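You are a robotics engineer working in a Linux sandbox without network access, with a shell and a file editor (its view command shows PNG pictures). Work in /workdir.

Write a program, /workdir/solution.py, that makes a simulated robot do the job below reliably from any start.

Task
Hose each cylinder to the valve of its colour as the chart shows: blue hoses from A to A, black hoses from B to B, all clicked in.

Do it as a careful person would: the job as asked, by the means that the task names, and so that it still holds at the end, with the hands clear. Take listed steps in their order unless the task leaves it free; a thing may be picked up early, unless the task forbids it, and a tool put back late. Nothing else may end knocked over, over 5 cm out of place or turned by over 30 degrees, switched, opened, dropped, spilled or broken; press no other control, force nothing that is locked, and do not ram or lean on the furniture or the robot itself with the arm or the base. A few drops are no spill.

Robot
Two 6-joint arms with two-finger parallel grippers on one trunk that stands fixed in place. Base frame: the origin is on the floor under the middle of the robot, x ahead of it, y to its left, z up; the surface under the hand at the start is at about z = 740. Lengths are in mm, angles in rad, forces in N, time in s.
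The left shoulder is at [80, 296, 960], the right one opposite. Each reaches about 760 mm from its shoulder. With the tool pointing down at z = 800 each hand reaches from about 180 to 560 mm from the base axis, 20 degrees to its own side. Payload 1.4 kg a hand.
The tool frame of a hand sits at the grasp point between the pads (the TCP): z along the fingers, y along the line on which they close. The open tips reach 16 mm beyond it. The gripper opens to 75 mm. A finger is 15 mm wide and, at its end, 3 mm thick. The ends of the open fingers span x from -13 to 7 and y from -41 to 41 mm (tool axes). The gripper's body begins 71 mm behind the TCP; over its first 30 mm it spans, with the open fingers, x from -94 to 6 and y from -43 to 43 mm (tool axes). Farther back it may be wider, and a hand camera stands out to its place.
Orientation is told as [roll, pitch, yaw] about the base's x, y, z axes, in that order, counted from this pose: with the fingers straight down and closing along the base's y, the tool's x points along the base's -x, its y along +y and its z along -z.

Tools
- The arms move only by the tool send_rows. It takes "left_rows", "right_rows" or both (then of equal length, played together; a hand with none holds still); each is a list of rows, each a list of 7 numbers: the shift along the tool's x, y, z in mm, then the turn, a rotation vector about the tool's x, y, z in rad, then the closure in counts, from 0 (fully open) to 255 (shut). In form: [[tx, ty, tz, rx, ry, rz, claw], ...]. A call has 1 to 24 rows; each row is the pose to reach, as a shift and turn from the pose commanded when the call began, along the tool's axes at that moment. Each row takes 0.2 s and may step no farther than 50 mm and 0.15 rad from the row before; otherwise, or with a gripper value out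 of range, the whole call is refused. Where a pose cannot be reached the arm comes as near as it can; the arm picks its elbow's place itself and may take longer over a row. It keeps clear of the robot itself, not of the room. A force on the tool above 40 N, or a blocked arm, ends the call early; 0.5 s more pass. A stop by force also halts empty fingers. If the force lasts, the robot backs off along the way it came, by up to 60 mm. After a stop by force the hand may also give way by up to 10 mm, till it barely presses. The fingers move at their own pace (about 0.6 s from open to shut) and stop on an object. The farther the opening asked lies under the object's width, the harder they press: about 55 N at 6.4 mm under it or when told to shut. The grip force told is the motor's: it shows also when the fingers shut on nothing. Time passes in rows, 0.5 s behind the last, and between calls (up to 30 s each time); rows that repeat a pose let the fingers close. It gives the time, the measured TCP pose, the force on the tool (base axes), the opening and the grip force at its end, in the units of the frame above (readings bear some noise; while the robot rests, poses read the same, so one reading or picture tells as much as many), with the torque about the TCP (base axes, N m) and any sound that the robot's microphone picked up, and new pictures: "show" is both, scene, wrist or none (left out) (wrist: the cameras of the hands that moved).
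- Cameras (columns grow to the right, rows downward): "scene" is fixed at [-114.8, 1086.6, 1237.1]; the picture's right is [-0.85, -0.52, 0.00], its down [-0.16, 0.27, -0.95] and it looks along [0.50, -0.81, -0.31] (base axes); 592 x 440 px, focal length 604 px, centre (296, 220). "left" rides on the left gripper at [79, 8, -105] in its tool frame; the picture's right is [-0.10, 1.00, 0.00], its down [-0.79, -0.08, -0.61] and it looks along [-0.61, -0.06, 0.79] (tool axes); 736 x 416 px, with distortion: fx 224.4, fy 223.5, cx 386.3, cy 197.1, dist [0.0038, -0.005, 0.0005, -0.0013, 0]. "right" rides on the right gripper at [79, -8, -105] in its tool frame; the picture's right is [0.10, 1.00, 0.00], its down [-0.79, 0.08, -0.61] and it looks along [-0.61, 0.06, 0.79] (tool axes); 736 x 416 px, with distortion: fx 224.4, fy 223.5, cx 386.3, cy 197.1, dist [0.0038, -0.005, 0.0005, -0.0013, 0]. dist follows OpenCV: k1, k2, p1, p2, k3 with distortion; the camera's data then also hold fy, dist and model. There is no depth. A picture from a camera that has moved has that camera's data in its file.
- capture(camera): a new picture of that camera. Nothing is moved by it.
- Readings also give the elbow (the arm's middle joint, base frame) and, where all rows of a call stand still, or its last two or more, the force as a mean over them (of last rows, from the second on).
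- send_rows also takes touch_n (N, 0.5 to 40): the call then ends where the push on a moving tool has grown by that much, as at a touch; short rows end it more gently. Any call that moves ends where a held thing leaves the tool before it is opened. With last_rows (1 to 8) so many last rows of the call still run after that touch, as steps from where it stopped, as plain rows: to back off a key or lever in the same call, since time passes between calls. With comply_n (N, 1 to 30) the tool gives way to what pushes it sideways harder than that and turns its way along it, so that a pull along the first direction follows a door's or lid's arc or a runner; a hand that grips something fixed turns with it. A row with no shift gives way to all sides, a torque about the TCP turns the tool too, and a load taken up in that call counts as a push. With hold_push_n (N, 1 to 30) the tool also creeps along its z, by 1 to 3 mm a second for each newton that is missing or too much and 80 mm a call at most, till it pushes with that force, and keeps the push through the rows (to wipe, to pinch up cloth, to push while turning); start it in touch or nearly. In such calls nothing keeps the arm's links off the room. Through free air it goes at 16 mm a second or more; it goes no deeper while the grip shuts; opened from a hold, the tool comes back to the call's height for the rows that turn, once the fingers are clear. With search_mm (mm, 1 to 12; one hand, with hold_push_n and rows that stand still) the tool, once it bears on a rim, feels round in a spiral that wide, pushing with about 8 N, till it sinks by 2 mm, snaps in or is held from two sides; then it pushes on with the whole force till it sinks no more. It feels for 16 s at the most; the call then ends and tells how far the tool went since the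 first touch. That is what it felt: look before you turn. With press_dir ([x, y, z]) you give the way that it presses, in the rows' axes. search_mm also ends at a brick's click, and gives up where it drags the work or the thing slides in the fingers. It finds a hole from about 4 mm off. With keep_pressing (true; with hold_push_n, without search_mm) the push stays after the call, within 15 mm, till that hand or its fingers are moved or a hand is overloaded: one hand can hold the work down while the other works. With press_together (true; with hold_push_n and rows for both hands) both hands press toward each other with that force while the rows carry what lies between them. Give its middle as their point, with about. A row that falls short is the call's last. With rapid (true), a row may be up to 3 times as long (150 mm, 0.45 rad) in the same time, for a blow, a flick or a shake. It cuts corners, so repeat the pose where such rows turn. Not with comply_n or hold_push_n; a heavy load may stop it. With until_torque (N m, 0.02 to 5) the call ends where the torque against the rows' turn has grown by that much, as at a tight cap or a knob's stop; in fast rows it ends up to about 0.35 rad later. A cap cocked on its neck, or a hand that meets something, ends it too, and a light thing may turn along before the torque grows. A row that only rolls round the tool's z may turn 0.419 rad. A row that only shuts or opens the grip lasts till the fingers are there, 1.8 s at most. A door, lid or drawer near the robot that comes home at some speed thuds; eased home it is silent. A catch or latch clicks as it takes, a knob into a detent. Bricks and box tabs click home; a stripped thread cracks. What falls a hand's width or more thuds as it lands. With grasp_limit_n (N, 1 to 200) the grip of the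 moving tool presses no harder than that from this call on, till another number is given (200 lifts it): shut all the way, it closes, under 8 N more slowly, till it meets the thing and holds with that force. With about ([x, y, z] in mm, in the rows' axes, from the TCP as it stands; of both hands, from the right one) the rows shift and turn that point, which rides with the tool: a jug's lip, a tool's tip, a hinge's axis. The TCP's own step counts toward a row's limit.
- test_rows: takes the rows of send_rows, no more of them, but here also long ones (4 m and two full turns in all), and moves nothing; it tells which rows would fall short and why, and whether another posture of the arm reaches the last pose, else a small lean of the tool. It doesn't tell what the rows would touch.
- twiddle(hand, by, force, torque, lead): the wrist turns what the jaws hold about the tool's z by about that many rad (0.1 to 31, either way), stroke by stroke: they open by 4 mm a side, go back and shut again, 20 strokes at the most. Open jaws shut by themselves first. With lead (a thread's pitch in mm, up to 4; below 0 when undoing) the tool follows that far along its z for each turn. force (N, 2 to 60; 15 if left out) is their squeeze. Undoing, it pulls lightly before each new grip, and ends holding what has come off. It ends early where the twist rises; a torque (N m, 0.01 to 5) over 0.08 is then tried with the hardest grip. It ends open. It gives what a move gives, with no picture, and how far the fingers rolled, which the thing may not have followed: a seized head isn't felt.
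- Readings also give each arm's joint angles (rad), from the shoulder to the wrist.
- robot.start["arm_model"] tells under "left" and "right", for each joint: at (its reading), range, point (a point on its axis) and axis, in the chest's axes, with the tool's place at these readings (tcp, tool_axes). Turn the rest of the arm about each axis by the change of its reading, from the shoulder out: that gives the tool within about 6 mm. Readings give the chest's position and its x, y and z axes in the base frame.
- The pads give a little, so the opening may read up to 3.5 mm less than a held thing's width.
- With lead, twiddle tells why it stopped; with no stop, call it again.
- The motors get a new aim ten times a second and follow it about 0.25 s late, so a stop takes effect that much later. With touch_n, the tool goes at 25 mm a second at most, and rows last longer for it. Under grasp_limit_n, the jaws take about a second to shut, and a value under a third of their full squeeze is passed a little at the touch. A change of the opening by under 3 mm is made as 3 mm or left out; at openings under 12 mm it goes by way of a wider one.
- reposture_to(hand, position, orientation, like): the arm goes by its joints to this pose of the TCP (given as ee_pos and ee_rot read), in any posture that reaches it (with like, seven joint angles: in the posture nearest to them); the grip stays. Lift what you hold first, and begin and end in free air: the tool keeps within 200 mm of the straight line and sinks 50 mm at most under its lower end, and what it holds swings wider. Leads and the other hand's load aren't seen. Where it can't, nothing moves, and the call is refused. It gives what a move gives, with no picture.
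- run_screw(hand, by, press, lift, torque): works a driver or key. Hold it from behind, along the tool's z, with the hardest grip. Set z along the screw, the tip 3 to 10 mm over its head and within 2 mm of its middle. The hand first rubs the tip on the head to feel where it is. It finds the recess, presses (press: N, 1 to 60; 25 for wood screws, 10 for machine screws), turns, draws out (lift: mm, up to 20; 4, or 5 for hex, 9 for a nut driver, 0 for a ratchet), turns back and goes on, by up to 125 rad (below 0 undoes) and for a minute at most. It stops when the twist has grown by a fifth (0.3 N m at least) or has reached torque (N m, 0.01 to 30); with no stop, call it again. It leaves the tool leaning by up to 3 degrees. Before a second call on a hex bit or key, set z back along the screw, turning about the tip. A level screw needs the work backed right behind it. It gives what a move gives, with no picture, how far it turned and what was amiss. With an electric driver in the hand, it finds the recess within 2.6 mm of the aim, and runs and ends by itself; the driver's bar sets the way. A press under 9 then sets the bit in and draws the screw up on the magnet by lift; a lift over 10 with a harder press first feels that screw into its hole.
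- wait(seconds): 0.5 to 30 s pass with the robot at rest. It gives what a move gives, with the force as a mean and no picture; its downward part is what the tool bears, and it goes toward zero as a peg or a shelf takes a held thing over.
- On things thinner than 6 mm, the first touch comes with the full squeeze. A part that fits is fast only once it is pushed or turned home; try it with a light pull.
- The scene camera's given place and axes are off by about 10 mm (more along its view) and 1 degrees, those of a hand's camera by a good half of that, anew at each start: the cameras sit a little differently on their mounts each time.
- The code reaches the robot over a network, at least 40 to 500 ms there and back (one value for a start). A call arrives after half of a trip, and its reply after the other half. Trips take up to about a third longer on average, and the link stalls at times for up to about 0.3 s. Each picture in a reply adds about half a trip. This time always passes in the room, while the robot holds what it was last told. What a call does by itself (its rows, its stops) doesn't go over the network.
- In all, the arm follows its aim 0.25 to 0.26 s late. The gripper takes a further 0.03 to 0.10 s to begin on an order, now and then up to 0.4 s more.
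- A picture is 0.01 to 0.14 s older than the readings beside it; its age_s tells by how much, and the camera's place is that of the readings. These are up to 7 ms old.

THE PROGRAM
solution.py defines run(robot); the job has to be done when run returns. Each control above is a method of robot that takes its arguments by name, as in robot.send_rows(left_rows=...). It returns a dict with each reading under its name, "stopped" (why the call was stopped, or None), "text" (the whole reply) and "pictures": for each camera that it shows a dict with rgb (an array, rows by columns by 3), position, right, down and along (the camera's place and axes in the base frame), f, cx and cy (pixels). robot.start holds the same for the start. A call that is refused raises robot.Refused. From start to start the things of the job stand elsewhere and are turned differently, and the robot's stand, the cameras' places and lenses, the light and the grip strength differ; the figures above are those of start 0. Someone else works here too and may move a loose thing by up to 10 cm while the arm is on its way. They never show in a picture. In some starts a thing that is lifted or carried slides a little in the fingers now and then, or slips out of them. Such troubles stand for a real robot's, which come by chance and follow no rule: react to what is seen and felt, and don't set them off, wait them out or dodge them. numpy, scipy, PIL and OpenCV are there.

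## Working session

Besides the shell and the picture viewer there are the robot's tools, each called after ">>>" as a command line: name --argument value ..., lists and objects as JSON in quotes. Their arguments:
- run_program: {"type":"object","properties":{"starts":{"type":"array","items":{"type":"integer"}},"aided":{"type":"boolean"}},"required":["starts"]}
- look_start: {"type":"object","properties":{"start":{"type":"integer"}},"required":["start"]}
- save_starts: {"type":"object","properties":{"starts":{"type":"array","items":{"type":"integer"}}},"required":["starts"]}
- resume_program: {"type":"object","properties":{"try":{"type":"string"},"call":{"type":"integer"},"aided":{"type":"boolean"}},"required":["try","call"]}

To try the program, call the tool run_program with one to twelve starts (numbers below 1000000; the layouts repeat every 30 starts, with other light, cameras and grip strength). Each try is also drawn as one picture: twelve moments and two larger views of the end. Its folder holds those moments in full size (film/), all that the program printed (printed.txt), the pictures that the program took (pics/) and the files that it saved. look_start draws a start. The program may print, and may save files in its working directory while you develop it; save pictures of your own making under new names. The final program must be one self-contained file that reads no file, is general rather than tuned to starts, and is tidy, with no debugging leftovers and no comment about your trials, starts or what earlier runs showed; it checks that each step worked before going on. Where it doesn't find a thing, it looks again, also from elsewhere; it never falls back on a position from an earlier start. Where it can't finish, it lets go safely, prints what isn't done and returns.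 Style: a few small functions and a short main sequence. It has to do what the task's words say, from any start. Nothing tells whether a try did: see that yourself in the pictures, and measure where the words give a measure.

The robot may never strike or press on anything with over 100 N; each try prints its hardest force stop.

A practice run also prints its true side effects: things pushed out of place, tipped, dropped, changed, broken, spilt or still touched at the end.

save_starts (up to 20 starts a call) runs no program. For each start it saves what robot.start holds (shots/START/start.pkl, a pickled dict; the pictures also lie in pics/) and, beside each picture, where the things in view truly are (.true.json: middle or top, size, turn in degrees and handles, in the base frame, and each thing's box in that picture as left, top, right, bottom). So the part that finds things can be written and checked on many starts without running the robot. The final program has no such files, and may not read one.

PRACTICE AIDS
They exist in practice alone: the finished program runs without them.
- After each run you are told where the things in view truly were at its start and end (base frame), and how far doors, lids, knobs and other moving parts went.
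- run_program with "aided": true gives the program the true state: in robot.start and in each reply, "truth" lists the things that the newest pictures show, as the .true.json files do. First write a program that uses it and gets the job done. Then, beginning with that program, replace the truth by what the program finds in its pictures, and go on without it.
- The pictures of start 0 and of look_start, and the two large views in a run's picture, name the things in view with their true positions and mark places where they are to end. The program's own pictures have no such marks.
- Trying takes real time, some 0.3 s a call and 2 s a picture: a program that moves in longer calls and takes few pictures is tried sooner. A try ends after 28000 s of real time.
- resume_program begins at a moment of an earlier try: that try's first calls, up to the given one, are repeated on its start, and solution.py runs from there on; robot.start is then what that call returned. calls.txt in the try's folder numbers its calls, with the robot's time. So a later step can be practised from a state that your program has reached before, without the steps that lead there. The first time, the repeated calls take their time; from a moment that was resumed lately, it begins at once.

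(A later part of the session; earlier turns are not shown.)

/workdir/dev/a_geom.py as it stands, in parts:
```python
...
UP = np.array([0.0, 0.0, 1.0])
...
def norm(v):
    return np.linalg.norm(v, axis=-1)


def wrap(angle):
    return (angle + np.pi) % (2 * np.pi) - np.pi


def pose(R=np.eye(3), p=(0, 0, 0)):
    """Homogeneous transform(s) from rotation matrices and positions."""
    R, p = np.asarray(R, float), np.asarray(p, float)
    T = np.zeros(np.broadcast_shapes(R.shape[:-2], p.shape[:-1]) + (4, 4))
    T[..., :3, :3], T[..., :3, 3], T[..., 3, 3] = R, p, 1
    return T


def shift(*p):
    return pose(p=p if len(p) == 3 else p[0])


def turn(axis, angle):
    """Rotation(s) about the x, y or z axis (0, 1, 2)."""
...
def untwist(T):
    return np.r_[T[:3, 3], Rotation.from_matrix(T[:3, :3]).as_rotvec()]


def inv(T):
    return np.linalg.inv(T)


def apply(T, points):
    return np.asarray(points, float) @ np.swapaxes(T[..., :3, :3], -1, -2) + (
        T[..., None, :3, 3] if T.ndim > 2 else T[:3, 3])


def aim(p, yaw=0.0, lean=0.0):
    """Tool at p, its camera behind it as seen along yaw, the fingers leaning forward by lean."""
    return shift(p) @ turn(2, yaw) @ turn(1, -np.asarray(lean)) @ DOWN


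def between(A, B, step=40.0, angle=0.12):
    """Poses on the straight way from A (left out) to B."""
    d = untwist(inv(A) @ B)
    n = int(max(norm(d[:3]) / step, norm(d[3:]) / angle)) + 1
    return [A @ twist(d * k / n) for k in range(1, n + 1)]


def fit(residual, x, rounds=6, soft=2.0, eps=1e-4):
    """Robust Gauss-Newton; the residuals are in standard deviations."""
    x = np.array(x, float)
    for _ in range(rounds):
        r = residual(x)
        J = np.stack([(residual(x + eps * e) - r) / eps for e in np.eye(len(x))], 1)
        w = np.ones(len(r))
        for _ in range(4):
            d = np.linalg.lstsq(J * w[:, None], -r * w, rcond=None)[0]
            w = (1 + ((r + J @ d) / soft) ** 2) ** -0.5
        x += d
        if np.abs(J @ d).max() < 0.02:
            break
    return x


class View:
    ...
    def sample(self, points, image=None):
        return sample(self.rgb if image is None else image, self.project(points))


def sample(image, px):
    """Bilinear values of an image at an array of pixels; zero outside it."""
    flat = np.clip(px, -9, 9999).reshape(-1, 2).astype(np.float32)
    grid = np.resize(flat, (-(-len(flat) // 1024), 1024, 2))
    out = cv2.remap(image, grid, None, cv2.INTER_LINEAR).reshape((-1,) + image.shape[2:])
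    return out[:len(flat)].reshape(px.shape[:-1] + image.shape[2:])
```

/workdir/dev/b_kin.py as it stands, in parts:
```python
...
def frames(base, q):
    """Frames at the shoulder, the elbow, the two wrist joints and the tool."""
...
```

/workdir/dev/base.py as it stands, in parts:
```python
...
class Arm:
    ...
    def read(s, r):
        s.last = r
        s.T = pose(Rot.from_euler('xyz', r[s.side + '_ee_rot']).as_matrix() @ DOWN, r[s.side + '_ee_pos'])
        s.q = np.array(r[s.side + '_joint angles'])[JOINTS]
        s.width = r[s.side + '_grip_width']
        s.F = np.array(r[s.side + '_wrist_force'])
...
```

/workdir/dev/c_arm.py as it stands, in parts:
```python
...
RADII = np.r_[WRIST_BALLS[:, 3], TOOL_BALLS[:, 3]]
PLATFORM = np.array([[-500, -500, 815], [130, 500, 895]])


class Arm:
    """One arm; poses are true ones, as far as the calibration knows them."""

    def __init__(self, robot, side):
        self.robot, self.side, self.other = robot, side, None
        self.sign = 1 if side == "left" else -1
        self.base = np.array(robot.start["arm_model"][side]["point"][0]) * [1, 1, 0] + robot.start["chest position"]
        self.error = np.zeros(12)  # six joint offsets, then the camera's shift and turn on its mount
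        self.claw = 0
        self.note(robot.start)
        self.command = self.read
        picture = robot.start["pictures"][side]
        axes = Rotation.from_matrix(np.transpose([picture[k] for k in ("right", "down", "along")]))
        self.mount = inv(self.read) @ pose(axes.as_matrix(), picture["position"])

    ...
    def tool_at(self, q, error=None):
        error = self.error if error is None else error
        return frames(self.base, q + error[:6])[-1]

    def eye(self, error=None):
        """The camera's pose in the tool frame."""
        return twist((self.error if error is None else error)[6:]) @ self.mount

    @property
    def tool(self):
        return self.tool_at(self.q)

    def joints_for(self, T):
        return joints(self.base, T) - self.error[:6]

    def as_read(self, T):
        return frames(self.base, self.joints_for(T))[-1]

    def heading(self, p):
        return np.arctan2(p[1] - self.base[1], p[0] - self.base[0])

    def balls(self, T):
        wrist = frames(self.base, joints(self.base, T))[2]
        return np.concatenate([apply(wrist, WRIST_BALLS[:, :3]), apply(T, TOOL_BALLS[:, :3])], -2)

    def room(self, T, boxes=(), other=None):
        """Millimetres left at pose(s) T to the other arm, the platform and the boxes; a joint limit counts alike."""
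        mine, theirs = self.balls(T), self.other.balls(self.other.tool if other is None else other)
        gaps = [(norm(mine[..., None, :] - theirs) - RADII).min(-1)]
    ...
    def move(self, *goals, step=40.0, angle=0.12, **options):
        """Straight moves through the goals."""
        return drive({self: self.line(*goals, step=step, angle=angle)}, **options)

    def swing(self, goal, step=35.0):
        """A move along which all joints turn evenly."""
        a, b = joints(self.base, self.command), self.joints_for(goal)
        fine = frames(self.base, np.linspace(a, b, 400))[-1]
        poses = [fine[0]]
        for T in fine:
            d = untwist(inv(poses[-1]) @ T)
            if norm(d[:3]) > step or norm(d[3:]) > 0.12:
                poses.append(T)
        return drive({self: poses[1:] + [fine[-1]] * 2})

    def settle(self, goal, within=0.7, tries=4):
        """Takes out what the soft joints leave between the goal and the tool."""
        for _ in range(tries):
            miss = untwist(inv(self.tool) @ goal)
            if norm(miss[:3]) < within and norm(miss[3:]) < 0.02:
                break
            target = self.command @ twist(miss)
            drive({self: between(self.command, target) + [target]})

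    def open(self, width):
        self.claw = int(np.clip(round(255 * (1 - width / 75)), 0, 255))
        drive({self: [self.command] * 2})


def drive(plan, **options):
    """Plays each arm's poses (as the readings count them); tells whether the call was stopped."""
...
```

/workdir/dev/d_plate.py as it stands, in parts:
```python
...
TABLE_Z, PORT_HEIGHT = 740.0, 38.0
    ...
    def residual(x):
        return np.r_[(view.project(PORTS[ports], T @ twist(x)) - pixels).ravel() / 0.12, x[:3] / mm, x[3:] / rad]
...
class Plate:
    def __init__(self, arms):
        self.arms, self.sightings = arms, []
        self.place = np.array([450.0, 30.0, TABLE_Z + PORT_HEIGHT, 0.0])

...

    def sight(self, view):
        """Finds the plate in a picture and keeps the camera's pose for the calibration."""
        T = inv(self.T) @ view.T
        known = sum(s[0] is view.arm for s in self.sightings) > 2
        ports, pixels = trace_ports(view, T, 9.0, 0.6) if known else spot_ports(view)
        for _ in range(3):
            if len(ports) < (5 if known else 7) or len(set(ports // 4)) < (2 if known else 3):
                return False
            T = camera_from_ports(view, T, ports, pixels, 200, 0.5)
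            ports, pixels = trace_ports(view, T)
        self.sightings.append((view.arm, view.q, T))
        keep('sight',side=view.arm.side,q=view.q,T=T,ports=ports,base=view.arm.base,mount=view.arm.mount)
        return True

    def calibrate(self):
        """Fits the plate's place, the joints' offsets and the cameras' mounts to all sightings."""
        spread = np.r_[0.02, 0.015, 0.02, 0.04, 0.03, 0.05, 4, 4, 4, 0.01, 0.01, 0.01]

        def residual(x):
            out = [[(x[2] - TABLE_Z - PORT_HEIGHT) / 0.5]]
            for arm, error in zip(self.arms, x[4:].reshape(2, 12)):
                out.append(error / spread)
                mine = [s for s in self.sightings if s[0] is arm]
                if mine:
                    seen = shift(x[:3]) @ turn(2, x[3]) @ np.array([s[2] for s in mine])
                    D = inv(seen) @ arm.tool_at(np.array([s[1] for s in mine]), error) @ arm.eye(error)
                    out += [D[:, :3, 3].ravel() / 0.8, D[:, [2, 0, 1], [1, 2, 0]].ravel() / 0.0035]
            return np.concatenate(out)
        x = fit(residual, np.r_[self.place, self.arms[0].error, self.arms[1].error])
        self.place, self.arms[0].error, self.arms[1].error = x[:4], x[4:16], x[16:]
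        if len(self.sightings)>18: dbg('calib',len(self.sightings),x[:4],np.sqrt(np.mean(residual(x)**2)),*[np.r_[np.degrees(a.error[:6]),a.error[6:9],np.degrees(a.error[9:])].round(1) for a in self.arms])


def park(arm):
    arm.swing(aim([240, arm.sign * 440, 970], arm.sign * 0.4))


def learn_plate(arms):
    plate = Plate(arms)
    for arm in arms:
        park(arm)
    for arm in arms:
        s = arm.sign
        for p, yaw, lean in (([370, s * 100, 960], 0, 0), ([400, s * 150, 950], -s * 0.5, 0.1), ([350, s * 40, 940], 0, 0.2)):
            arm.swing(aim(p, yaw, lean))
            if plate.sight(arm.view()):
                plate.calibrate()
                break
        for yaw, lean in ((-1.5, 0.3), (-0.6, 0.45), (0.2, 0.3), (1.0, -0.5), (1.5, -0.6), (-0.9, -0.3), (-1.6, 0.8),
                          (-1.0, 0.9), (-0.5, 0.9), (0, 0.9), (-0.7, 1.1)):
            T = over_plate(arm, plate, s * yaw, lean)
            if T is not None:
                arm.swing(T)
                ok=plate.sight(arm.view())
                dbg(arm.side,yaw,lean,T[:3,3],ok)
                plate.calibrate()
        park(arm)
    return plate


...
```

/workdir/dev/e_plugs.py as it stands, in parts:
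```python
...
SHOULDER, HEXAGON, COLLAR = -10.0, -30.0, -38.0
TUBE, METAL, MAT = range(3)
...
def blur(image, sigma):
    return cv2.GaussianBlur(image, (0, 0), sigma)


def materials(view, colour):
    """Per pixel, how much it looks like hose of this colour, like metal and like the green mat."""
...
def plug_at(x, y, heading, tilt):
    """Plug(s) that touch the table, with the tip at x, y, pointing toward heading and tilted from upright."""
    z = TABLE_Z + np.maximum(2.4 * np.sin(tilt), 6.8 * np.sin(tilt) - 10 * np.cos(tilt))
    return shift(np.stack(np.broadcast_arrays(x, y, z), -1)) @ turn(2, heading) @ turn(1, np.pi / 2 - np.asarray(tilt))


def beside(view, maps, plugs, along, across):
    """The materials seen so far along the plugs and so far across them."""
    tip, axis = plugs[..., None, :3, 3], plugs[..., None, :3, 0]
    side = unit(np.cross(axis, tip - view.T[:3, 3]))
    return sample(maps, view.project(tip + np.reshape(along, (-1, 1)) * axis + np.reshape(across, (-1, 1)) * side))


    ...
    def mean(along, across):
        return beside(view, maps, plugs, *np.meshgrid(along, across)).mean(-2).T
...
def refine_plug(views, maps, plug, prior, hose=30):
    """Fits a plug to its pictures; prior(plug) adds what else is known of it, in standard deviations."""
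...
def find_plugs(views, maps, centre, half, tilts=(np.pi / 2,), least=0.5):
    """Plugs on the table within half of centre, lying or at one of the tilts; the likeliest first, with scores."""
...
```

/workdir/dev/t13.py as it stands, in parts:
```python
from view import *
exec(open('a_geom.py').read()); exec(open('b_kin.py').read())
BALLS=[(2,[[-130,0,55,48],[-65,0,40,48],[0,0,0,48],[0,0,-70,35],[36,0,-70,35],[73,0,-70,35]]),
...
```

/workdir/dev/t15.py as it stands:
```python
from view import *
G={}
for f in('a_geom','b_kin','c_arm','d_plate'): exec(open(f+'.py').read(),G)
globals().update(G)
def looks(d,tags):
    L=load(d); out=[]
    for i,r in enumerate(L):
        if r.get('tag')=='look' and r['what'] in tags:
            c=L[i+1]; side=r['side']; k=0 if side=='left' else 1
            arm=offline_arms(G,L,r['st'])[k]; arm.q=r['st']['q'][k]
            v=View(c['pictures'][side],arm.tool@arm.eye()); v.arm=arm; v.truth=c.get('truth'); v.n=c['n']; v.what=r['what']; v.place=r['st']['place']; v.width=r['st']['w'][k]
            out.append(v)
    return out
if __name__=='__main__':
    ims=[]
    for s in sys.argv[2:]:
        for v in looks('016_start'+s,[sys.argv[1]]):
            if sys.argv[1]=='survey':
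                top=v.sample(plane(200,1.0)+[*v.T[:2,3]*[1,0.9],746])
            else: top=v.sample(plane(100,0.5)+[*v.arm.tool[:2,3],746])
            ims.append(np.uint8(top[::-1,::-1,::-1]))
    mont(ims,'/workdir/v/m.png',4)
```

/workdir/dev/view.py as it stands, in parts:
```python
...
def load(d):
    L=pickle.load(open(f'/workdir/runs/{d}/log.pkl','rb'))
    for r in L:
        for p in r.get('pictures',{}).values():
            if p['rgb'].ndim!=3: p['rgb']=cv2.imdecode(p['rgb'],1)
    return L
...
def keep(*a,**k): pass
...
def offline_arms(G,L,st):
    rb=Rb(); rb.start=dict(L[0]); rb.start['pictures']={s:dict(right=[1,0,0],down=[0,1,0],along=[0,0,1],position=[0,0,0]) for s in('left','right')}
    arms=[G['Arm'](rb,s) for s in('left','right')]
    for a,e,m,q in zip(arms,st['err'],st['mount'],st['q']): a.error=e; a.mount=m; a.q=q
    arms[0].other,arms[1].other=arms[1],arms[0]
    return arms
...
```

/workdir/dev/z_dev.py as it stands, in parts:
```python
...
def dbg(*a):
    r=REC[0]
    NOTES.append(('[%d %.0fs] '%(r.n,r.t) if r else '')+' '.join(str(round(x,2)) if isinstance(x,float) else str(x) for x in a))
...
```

View /workdir/v/m.png

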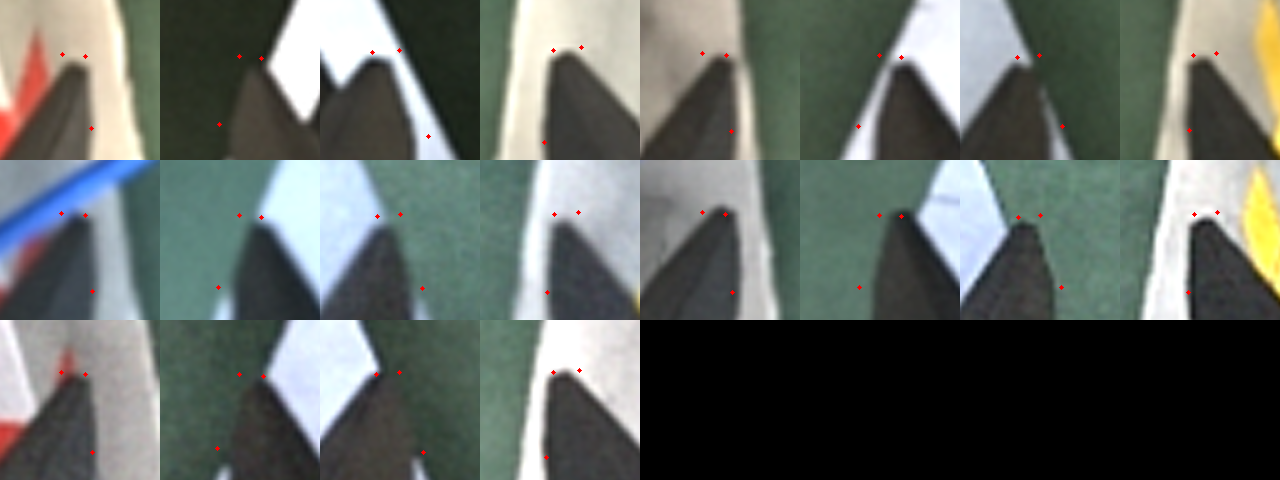

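```bash
cd /workdir/dev; python3 - <<'E'
s=open('c_arm.py').read()
s=s.replace("PLATFORM = np.array([[-500, -500, 815], [130, 500, 895]])","PLATFORM = np.array([[-500, -500, 800], [145, 500, 910]])")
s=s.replace("""        self.claw = 0
        self.note""","""        self.claw, self.grip = 0, None
        self.note""")
a=s.index("    def swing(self"); b=s.index("    def settle(")
s=s[:a]+'''    def arc(self, stops):
        """Poses through the stops along which all joints turn evenly."""
        q = self.joints_for(np.array(stops))
        return self.tool_at(np.concatenate([np.linspace(a, b, int(abs(b - a).max() * 150) + 2) for a, b in zip(q, q[1:])]))

    def travel(self, goal, boxes, step=35.0):
        """Goes to a far pose, over the top where the direct way has too little room."""
        start, best = self.tool, None
        enough = min(25, *self.room(np.array([start, goal]), boxes) - 3)
        for a, b in ((0, 0), (50, 0), (0, 50), (50, 50), (110, 50), (50, 110), (110, 110), (170, 110), (110, 170)):
            path = self.arc([start, shift(0, 0, a) @ start, shift(0, 0, b) @ goal, goal])
            room = min(self.room(path[::4], boxes).min(), enough)
            if best is None or room > best[0]:
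                best = room, path
        if best[0] < enough: dbg('TIGHT travel', self.side, best[0], enough)
        poses = [self.command]
        for T in self.as_read(best[1]):
            d = untwist(inv(poses[-1]) @ T)
            if norm(d[:3]) > step or norm(d[3:]) > step / 300:
                poses += between(poses[-1], T, 48, 0.14)
        return drive({self: poses[1:] + between(poses[-1], self.as_read(goal)) + [self.as_read(goal)]})

    def best_of(self, poses, cost, boxes, least=10):
        """Index of the cheapest pose that has room, or None; each row of poses has to have room as a whole."""
        room = self.room(poses, boxes).reshape(len(poses), -1).min(1)
        cost = np.where(room > least, cost - np.minimum(room, least + 25), np.inf)
        return cost.argmin() if np.isfinite(cost.min()) else None

    def near(self, T, boxes, least=15):
        """The pose nearest to T that has room."""
        x, y, z, lean, roll = choices(*[(0, -30, 30, -60, 60, -100, 100)] * 2, (0, -25, 25, -50, 50), (0, -0.2, 0.2), (0, -0.2, 0.2))
        poses = shift(np.c_[x, y, z]) @ T @ turn(1, lean) @ turn(0, roll)
        best = self.best_of(poses, 2 * norm(np.c_[x, y, z, 200 * lean, 250 * roll]), boxes, least)
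        if best is None:
            raise Mishap("the " + self.side + " hand has no room where it has to go")
        return poses[best]

'''+s[b:]
s=s.replace('''class Arm:
    """One arm;''','''class Mishap(Exception):
    """A step did not work."""


class Arm:
    """One arm;''')
open('c_arm.py','w').write(s)
s=open('a_geom.py').read()
s=s.replace('''def fit(residual''','''def choices(*values):
    """All combinations of the values, as one array for each."""
    return [g.ravel() for g in np.meshgrid(*values)]


def fit(residual''')
open('a_geom.py','w').write(s)
s=open('d_plate.py').read()
s=s.replace("""        self.arms, self.sightings = arms, []""","""        self.arms, self.sightings, self.hoses = arms, [], []""")
a=s.index("    @property\n    def boxes"); b=s.index("    def sight(")
s=s[:a]+'''    @property
    def solid(self):
        """Boxes round the table, the blocks on the plate and the chart behind it."""
        return self.place[:3] + np.array([[[-230, -900, -99], [900, 900, -PORT_HEIGHT]], [[-76, -150, -40], [76, 185, 0]],
                                          [[165, -240, -40], [400, 240, 260]]])

    @property
    def boxes(self):
        """The same, and boxes round the hoses that are plugged in."""
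        arches = [[ends.min(0) - 15, ends.max(0) + [15, 15, 150]] for ends in self.hoses]
        return np.array([*self.solid, *arches])

'''+s[b:]
s=s.replace("0.05, 4, 4, 4, 0.01","0.05, 6, 6, 6, 0.01")
s=s.replace('''def park(arm):
    arm.swing(aim([240, arm.sign * 440, 970], arm.sign * 0.4))''','''def park(arm, plate):
    arm.travel(aim([250, arm.sign * 440, 960], arm.sign * 0.4), plate.boxes)''')
s=s.replace("park(arm)\n","park(arm, plate)\n").replace("arm.swing(aim(p, yaw, lean))","arm.travel(aim(p, yaw, lean), plate.boxes)").replace("arm.swing(T)","arm.travel(T, plate.boxes)")
s=s.replace("                dbg(arm.side,yaw,lean,T[:3,3],ok)\n","").replace("ok=plate.sight","plate.sight")
s=s.replace("        if len(self.sightings)>18: dbg('calib',len(self.sightings),x[:4],np.sqrt(np.mean(residual(x)**2)),*[np.r_[np.degrees(a.error[:6]),a.error[6:9],np.degrees(a.error[9:])].round(1) for a in self.arms])\n","        self.rms=np.sqrt(np.mean(residual(x)**2)) #dbg\n")
open('d_plate.py','w').write(s)
E
cat > f_fetch.py <<'E'


# ---------------------------------------------------------------- fetching a hose from the table

class Grip:
    """A plug between the fingers: its pose in the tool frame, the side its hose bends to, whether it suits a port."""

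    def __init__(self, plug, bend=0, exact=False):
        self.plug, self.bend, self.exact = plug, bend, exact

    @property
    def slant(self):
        """The angle between the plug and the fingers."""
        return np.arctan2(self.plug[0, 0], self.plug[2, 0])


def grasp(plug, slant, depth, along=-24.0, roll=0.0):
    """Tool pose(s) with the camera on the nipple's side and the plug's axis so deep past the TCP."""
    return plug @ turn(0, roll) @ shift(along, 0, 0) @ aim([0, 0, 0], np.pi, slant - np.pi / 2) @ shift(0, 0, -depth)


def heading_of(plug):
    return np.arctan2(plug[1, 0], plug[0, 0])


def trace_hose(view, maps, plug, steps=24):
    """Follows a lying hose from its plug round the bend: points 7 mm apart, and its heading at each."""
    turns, tube = np.arange(-4, 5) * 0.09, blur(maps[..., TUBE], 1.0)
    points, headings = apply(plug, [[[COLLAR, 0, -3.5]]]), np.full((1, 1), heading_of(plug) + np.pi)
    scores = np.zeros(1)
    for _ in range(steps):
        ahead = headings[:, -1:] + turns
        spots = points[:, -1:] + 7 * np.stack([np.cos(ahead), np.sin(ahead), 0 * ahead], -1)
        gain = scores[:, None] + view.sample(spots, tube) - 2 * turns ** 2
        old, new = np.unravel_index(np.argsort(-gain, None)[:400], gain.shape)
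        points, headings = np.c_["1", points[old], spots[old, new, None]], np.c_[headings[old], ahead[old, new]]
        scores = gain[old, new]
    return points[0], headings[0], view.sample(points[0], tube)


def plan_pick(arm, plate, plug):
    """Poses to look at a lying plug closely, to hover over it and to grip it; None where it is out of reach."""
    slants = np.radians([62, 70, 80, 90])
    down = np.array([grasp(plug, a, (16 * np.sin(a) + 6 * np.cos(a) - 4) / np.sin(a), -23) for a in slants])
    poses = np.stack([shift(25 * UP - 55 * plug[:3, 0]) @ down, shift(25 * UP) @ down, down], 1)
    best = arm.best_of(shift(5 * UP) @ poses, 30 * slants, plate.boxes, 8)
    return None if best is None else poses[best]


def pick(arm, plate, colour, plug, bend):
    """Takes a lying plug after a close look at it."""
    look = plan_pick(arm, plate, plug)[0]
    arm.open(27)
    arm.travel(arm.near(shift(50 * UP) @ look, plate.boxes, 5), plate.boxes)
    arm.move(look)
    view = arm.view()
    maps = materials(view, colour)
    found = [p for _, p in find_plugs([view], [maps], apply(plug, [-34, 0, 0]), 20, least=0.6) if p[:3, 0] @ plug[:3, 0] > 0.8]
    if found:
        plug = refine_plug([view], [maps], found[0], flat_on_table)
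    poses = plan_pick(arm, plate, plug) if found else None
    if poses is not None:
        arm.move(poses[1])
        arm.settle(poses[1], 1.0)
        arm.move(poses[2], step=8)
        arm.open(0)
        dbg('pick', arm.side, plug[:3, 3].round(), 'miss', (arm.tool - poses[2])[:3, 3].round(1), arm.width, arm.force)
        if 9 < arm.width < 16.5:
            arm.grip = Grip(inv(poses[2]) @ plug, bend)
        else:
            arm.open(27)
    arm.move(arm.near(shift(60 * UP) @ arm.tool, plate.boxes, 5), step=20)
    if not arm.grip:
        raise Mishap("the plug was not where it had been seen")


def plan_drag(arm, plate, points, headings, seen):
    """Poses to pinch a hose at its bend and to put it down where its plugs are easy to reach."""
    k, flip, lean = choices(np.arange(8, len(points)), (0, np.pi), np.arange(-2, 7) * 0.15)
    turned = abs(headings[k] - headings[0]) - np.pi / 2
    low = np.c_[points[k, :2], TABLE_Z + 16 * np.cos(lean) + 6 * abs(np.sin(lean))]
    pinch = aim(low, headings[k] + flip, lean)
    spot = np.array([370, plate.place[1] * 0.5 + arm.sign * 420, 0]) + low * UP
    down = aim(spot, headings[k] + flip - headings[0] + arm.sign * 1.35, lean)
    poses = np.stack([shift(z * UP) @ T for T in (pinch, down) for z in (12, 50)], 1)
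    best = arm.best_of(poses, 60 * abs(turned) + 20 * abs(lean) + 200 * (1 - seen[k]), plate.boxes, 4)
    return None if best is None else (pinch[best], down[best])


def drag(arm, plate, pinch, down):
    """Lays a hose anew."""
    arm.open(30)
    arm.travel(shift(50 * UP) @ pinch, plate.boxes)
    arm.move(shift(15 * UP) @ pinch)
    arm.settle(shift(15 * UP) @ pinch, 1.0)
    arm.move(shift(-1.5 * UP) @ pinch, step=6)
    arm.open(0)
    dbg('pinch', arm.side, pinch[:3, 3].round(), (arm.tool - pinch)[:3, 3].round(1), arm.width, arm.force)
    if arm.width > 2.5:
        arm.move(shift(30 * UP) @ pinch, step=15)
        arm.travel(shift(0, -arm.sign * 70, 30) @ down, plate.boxes, 25)
        arm.move(shift(8 * UP) @ down, step=20)
    arm.open(30)
    arm.move(shift(45 * UP) @ arm.tool)


def survey(arm, plate, colour, spot):
    """Looks at the table from over a spot: the lying plugs, each with the trace of its hose."""
    arm.travel(arm.near(aim([spot[0], spot[1], 950], arm.heading(spot) / 2, spot[2]), plate.boxes), plate.boxes)
    view = arm.view()
    maps, found = materials(view, colour), []
    for score, plug in find_plugs([view], [maps], view.T[:3, 3] + [130, 0, 0], 260, least=0.62):
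        plug = refine_plug([view], [maps], plug, flat_on_table)
        points, headings, seen = trace_hose(view, maps, plug)
        free = beside(view, maps, plug, *choices((-30, -23, -16), (-17, -12, 12, 17)))[:, MAT].mean()
        dbg('  plug', plug[:3, 3].round(), round(np.degrees(heading_of(plug))), 'score', score, 'free %.2f seen %.2f turn %.0f' % (free, seen.mean(), np.degrees(headings[-1] - headings[0])))
        if seen[:10].mean() > 0.5:
            found.append((plug, free, points, headings, seen))
    return sorted(found, key=lambda f: f[0][0, 3] - 300 * f[1])


def fetch(plate, colour):
    """Ends with a hose of this colour hanging from one hand by a plug, or laid anew."""
    own = plate.arms[colour != "blue"]
    for arm in (own, own.other):
        y, drags = plate.place[1] * 0.6 + arm.sign * 320, []
        park(arm.other, plate)
        arm.open(75)
        for spot in ((270, y, 0), (380, y, 0), (470, y, 0.25), (270, arm.sign * 80, 0), (330, y + arm.sign * 170, 0.1)):
            for plug, free, points, headings, seen in survey(arm, plate, colour, spot):
                turned = headings[-1] - headings[0]
                if abs(turned) > 1 and free > 0.75 and plan_pick(arm, plate, plug) is not None:
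                    return pick(arm, plate, colour, plug, np.sign(turned))
                if abs(turned) > 1.5:
                    drags.append(plan_drag(arm, plate, points, headings, seen))
            if spot[0] > 400 and any(drags):
                break
        if any(drags):
            return drag(arm, plate, *next(d for d in drags[::-1] if d))
    raise Mishap("no " + colour + " hose was found within reach")
E
cat > g_take.py <<'E'


# ---------------------------------------------------------------- getting both ends into the hands

SLANT = np.radians(47)


def stand(arm, plate, tries):
    """Stands the free plug of the held hose on its nipple in front of the plate; tells about where it is."""
    s, x = arm.sign, plate.place[0] - 155 + (0, -15, 15)[tries % 3]

    def holding(y, z):
        return aim([x + 45 * s * arm.grip.bend, s * y, z], -s * np.pi / 2, 0.7)
    if s * arm.tool[1, 3] > 190 or not arm.grip.exact:
        arm.travel(arm.near(holding(300 + max(0, s * plate.place[1]), 950), plate.boxes), plate.boxes, 25)
    arm.travel(arm.near(holding(75, 950), plate.boxes, 5), plate.boxes, 15)
    arm.robot.wait(seconds=2)
    arm.move(holding(75, 850), holding(195, 800), step=12)
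    return np.array([x, s * 15, TABLE_Z])


def find_standing(arm, plate, colour, spot):
    """Measures a standing plug near a spot from three sides; the hose runs from it to the other hand."""
    tilts, yaw = np.radians([15, 30, 45, 60, 75]), -arm.sign * np.pi / 2
    arm.open(75)

    def look(back, side, height):
        T = shift(spot) @ turn(2, yaw) @ aim([-back, side, height], 0, 0.2)
        arm.travel(arm.near(T, plate.boxes, 8), plate.boxes)
        return arm.view()

    def search(views, half):
        maps = [materials(view, colour) for view in views]
        found = [f for f in find_plugs(views, maps, spot, half, tilts, 0.62) if f[1][1, 0] * arm.sign > -0.1]
        dbg('  standing', [(round(f[0], 2), f[1][:3, 3].round().tolist()) for f in found[:3]])
        if not found:
            raise Mishap("the free plug was not seen")
        return found[0][1], maps
    views = [look(35, 0, 120)]
    plug = search(views, 100)[0]
    spot, yaw = plug[:3, 3], yaw + np.clip(wrap(heading_of(plug) + np.pi - yaw), -0.5, 0.5)
    views += [look(25, side, 65) for side in (-50, 50)]
    plug, maps = search(views, 40)
    for _ in range(2):
        plug = refine_plug(views, maps, plug, on_table)
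    return plug


def take(arm, plate, colour, spot):
    """Grips the standing plug so that it suits a port."""
    plug = find_standing(arm, plate, colour, spot)
    rolls = np.arange(-8, 9) * 0.1
    at = grasp(plug, SLANT, 10, roll=rolls)
    poses = np.stack([at @ shift(15, 0, -35), at], 1)
    best = arm.best_of(poses, 80 * abs(at[:, 2, 1]), plate.solid, 3)
    if best is None:
        raise Mishap("the free plug is out of reach")
    before, at = poses[best]
    arm.open(32)
    arm.travel(before, plate.solid, 25)
    arm.settle(before)
    arm.move(at, step=8)
    arm.settle(at, 0.7, 2)
    keep('look',st=state(plate),side=arm.side,what='at',plug=plug); arm.view(); tell(arm.robot,colour) #dbg
    arm.open(0)
    dbg('take', arm.side, plug[:3, 3].round(1), np.degrees([heading_of(plug), np.arccos(-plug[2, 0]), rolls[best]]).round(1), 'miss', untwist(inv(at) @ arm.tool).round(2), arm.width, arm.force)
    keep('look',st=state(plate),side=arm.side,what='held',plug=plug); arm.view(); tell(arm.robot,colour) #dbg
    if not 11.5 < arm.width < 16.5:
        let_go(arm)
        raise Mishap("the fingers missed the free plug")
    arm.grip = Grip(inv(arm.tool) @ plug, exact=True)


def let_go(arm):
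    arm.open(30)
    arm.grip = None
    arm.move(arm.tool @ shift(15, 0, -45), step=20)


def set_down(arm, plate):
    """Stands the held plug on its nipple, across from the other hand, and lets go; tells where it is."""
    spot = arm.other.tool[:3, 3] * [1, 1, 0] + [0, arm.sign * 190, TABLE_Z + 2]
    spot[0] = plate.place[0] - 155
    T = aim([0, 0, 0], -arm.sign * np.pi / 2, arm.grip.slant - 0.6)
    T = shift(spot - apply(T, arm.grip.plug[:3, 3])) @ T
    arm.move(shift(15 * UP) @ T, T, step=12)
    let_go(arm)
    return spot
E
cat > x_help.py <<'E'


def state(plate):
    return dict(place=plate.place.copy(),err=[a.error.copy() for a in plate.arms],mount=[a.mount for a in plate.arms],q=[a.q for a in plate.arms],w=[a.width for a in plate.arms],cmd=[a.command for a in plate.arms],
      grip=[a.grip and dict(vars(a.grip)) for a in plate.arms],hoses=list(plate.hoses))
def things(robot,name): return [t for t in robot.truth or [] if t['name']==name]
def tell(robot,col):
    if robot.truth: dbg('   T',*[(np.array(t['centre'],int).tolist(),t.get('tilt')) for t in robot.truth if t['name']==col+' hose plug' and t['centre'][2]>748])
def look(plate,arm,col,tag=''):
    keep('look',st=state(plate),side=arm.side,what=tag); v=arm.view(); dbg('look',tag,arm.side,arm.tool[:3,3].round(1),arm.width); tell(arm.robot,col); return v
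STIFF=np.array([80,80,80,10,10,10.])*1000
def pressed(arm,T,F,tip=(0,0,0)):
    q=arm.joints_for(T); P=lambda q:apply(arm.tool_at(q),tip)
    J=np.array([(P(q+1e-4*e)-P(q))/1e-4 for e in np.eye(6)])
    return frames(arm.base,q+J@F/STIFF)[-1]
E
cat > t21.py <<'E'
from t19 import *
import json,glob
for f in('f_fetch','g_take'): exec(open(f+'.py').read(),G)
globals().update(G)
L=load('028_start39'); st=[r for r in L if r.get('tag')=='cal'][0]['st']; A=offline_arms(G,L,st)
for a in A: a.error=a.error*0; a.q=a.joints_for(aim([250,a.sign*440,960],a.sign*0.4))
plate=Plate(A); tot=[0,0,0]
for s in range(30):
    T={}
    for f in glob.glob(f'/workdir/shots/{s}/pics/*.true.json'):
        for t in json.load(open(f))['things']: T[(t['name'],tuple(t['centre']))]=t
    P=[t for t in T.values() if 'plug' in t['name']]; H=[t for t in T.values() if 'air' in t['name']]
    others=[t for t in T.values() if 'hose' not in t['name']]
    if s==0: print([(t['name'],t['centre']) for t in others])
    pl=[t for t in others if 'cylinder' in t['name']]
    plate.place[:2]=np.mean([t['centre'][:2] for t in pl],0)+[0,68] if len(pl)==3 else [450,30]
    o=[]
    for h in sorted(H,key=lambda t:(t['name'],t['centre'][0])):
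        arm=A['blue' not in h['name']]; C=np.array(h['corners']); mine=[p for p in P if p['name'][:4]==h['name'][:4] and norm(C-p['centre']).min()<20]
        ok=0
        for p in mine:
            c=np.array(p['centre']); d=c-C[norm(C-c).argmin()]; hd=np.radians(p['yaw']+90); hd+=np.pi*(np.cos(hd)*d[0]+np.sin(hd)*d[1]<0)
            plug=plug_at(c[0]+19*np.cos(hd),c[1]+19*np.sin(hd),hd,np.pi/2); ok+=plan_pick(arm,plate,plug) is not None
        r='%d/%d'%(ok,len(mine))
        if not ok and mine:
            side=np.sign((inv(plug)@np.r_[h['centre'],1])[1]); u=np.arange(25)*7.
            th=np.clip((u-110)/23,0,np.pi)*0.95+0.08; hs=hd+np.pi-side*th
            pts=apply(plug,[-38,0,-3.5])+7*np.cumsum(np.c_[np.cos(hs),np.sin(hs),0*hs],0)
            r+=' drag' if plan_drag(arm,plate,pts,hs,np.ones(25)) else ' NONE%s'%pts[20].round()
        o.append('%s%d:%s'%(h['name'][2],h['centre'][0],r))
    print(s,plate.place[:2].round(),*o)
E
python3 t21.py
```

```text
[]
0 [450.  30.] a315:0/2 drag a482:2/2 a655:0/0 u412:2/2 u528:2/2 u591:1/2
1 [450.  30.] a249:0/2 drag a412:2/2 a520:0/0 u340:2/2 u343:1/2 u576:1/2
2 [450.  30.] a238:1/2 a345:2/2 a473:0/0 u237:1/2 u401:2/2 u547:1/2
3 [450.  30.] a308:2/2 a461:2/2 a614:0/0 u322:2/2 u473:1/2 u563:1/2
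4 [450.  30.] a374:2/2 a513:2/2 a725:0/0 u319:2/2 u453:2/2 u590:1/2
5 [450.  30.] a366:2/2 a431:2/2 a675:0/0 u432:2/2 u462:2/2 u575:1/2
6 [450.  30.] a313:2/2 a418:2/2 a612:0/0 u325:2/2 u434:2/2 u497:2/2
7 [450.  30.] a229:1/2 a434:2/2 a457:0/0 u241:1/2 u419:2/2 u546:0/2 drag
8 [450.  30.] a244:0/2 drag a404:2/2 a497:0/0 u349:2/2 u365:2/2 u623:0/2 drag
9 [450.  30.] a390:2/2 a469:2/2 a632:0/0 u323:2/2 u495:0/2 drag u619:0/2 drag
10 [450.  30.] a226:1/2 a358:2/2 a479:0/0 u322:2/2 u419:2/2 u586:0/2 drag
11 [450.  30.] a237:2/2 a290:0/2 drag a507:0/0 u327:2/2 u372:1/2 u562:0/2 drag
12 [450.  30.] a294:0/2 drag a513:1/2 a563:0/0 u444:2/2 u448:2/2 u602:0/2 drag
13 [450.  30.] a343:2/2 a468:2/2 a706:0/0 u317:2/2 u474:2/2 u603:0/2 drag
14 [450.  30.] a256:2/2 a279:2/2 a483:0/0 u239:2/2 u332:2/2 u472:2/2
15 [450.  30.] a347:2/2 a548:2/2 a674:0/0 u390:1/2 u544:1/2 u727:0/2 NONE[757. 352. 743.]
16 [450.  30.] a267:2/2 a298:1/2 a545:0/0 u292:2/2 u376:2/2 u488:2/2
17 [450.  30.] a345:2/2 a479:2/2 a561:0/0 u324:2/2 u489:2/2 u683:0/2 drag
18 [450.  30.] a240:0/2 drag a413:1/2 a592:0/0 u276:2/2 u387:2/2 u567:1/2
19 [450.  30.] a345:2/2 a509:2/2 a709:0/0 u308:2/2 u438:1/2 u593:0/2 drag
20 [450.  30.] a240:1/2 a371:2/2 a496:0/0 u303:2/2 u404:0/2 drag u496:2/2
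21 [450.  30.] a318:0/2 drag a523:1/2 a559:0/0 u312:2/2 u500:2/2 u667:0/2 NONE[674. 544. 743.]
22 [450.  30.] a288:2/2 a448:2/2 a485:0/0 u271:2/2 u444:2/2 u607:0/2 drag
23 [450.  30.] a391:2/2 a504:2/2 a729:0/0 u365:1/2 u449:0/2 drag u686:0/2 NONE[724. 236. 743.]
24 [450.  30.] a231:1/2 a356:2/2 a470:0/0 u225:1/2 u448:2/2 u552:2/2
25 [450.  30.] a385:2/2 a528:2/2 a592:0/0 u404:0/2 drag u503:0/2 drag u594:0/2 drag
26 [450.  30.] a323:2/2 a372:0/2 drag a491:0/0 u310:2/2 u330:2/2 u556:1/2
27 [450.  30.] a242:2/2 a404:2/2 a585:0/0 u359:1/2 u437:2/2 u587:1/2
28 [450.  30.] a334:2/2 a533:1/2 a611:0/0 u383:2/2 u386:2/2 u504:2/2
29 [450.  30.] a394:2/2 a484:2/2 a548:0/0 u362:2/2 u448:0/2 drag u595:0/2 drag
```

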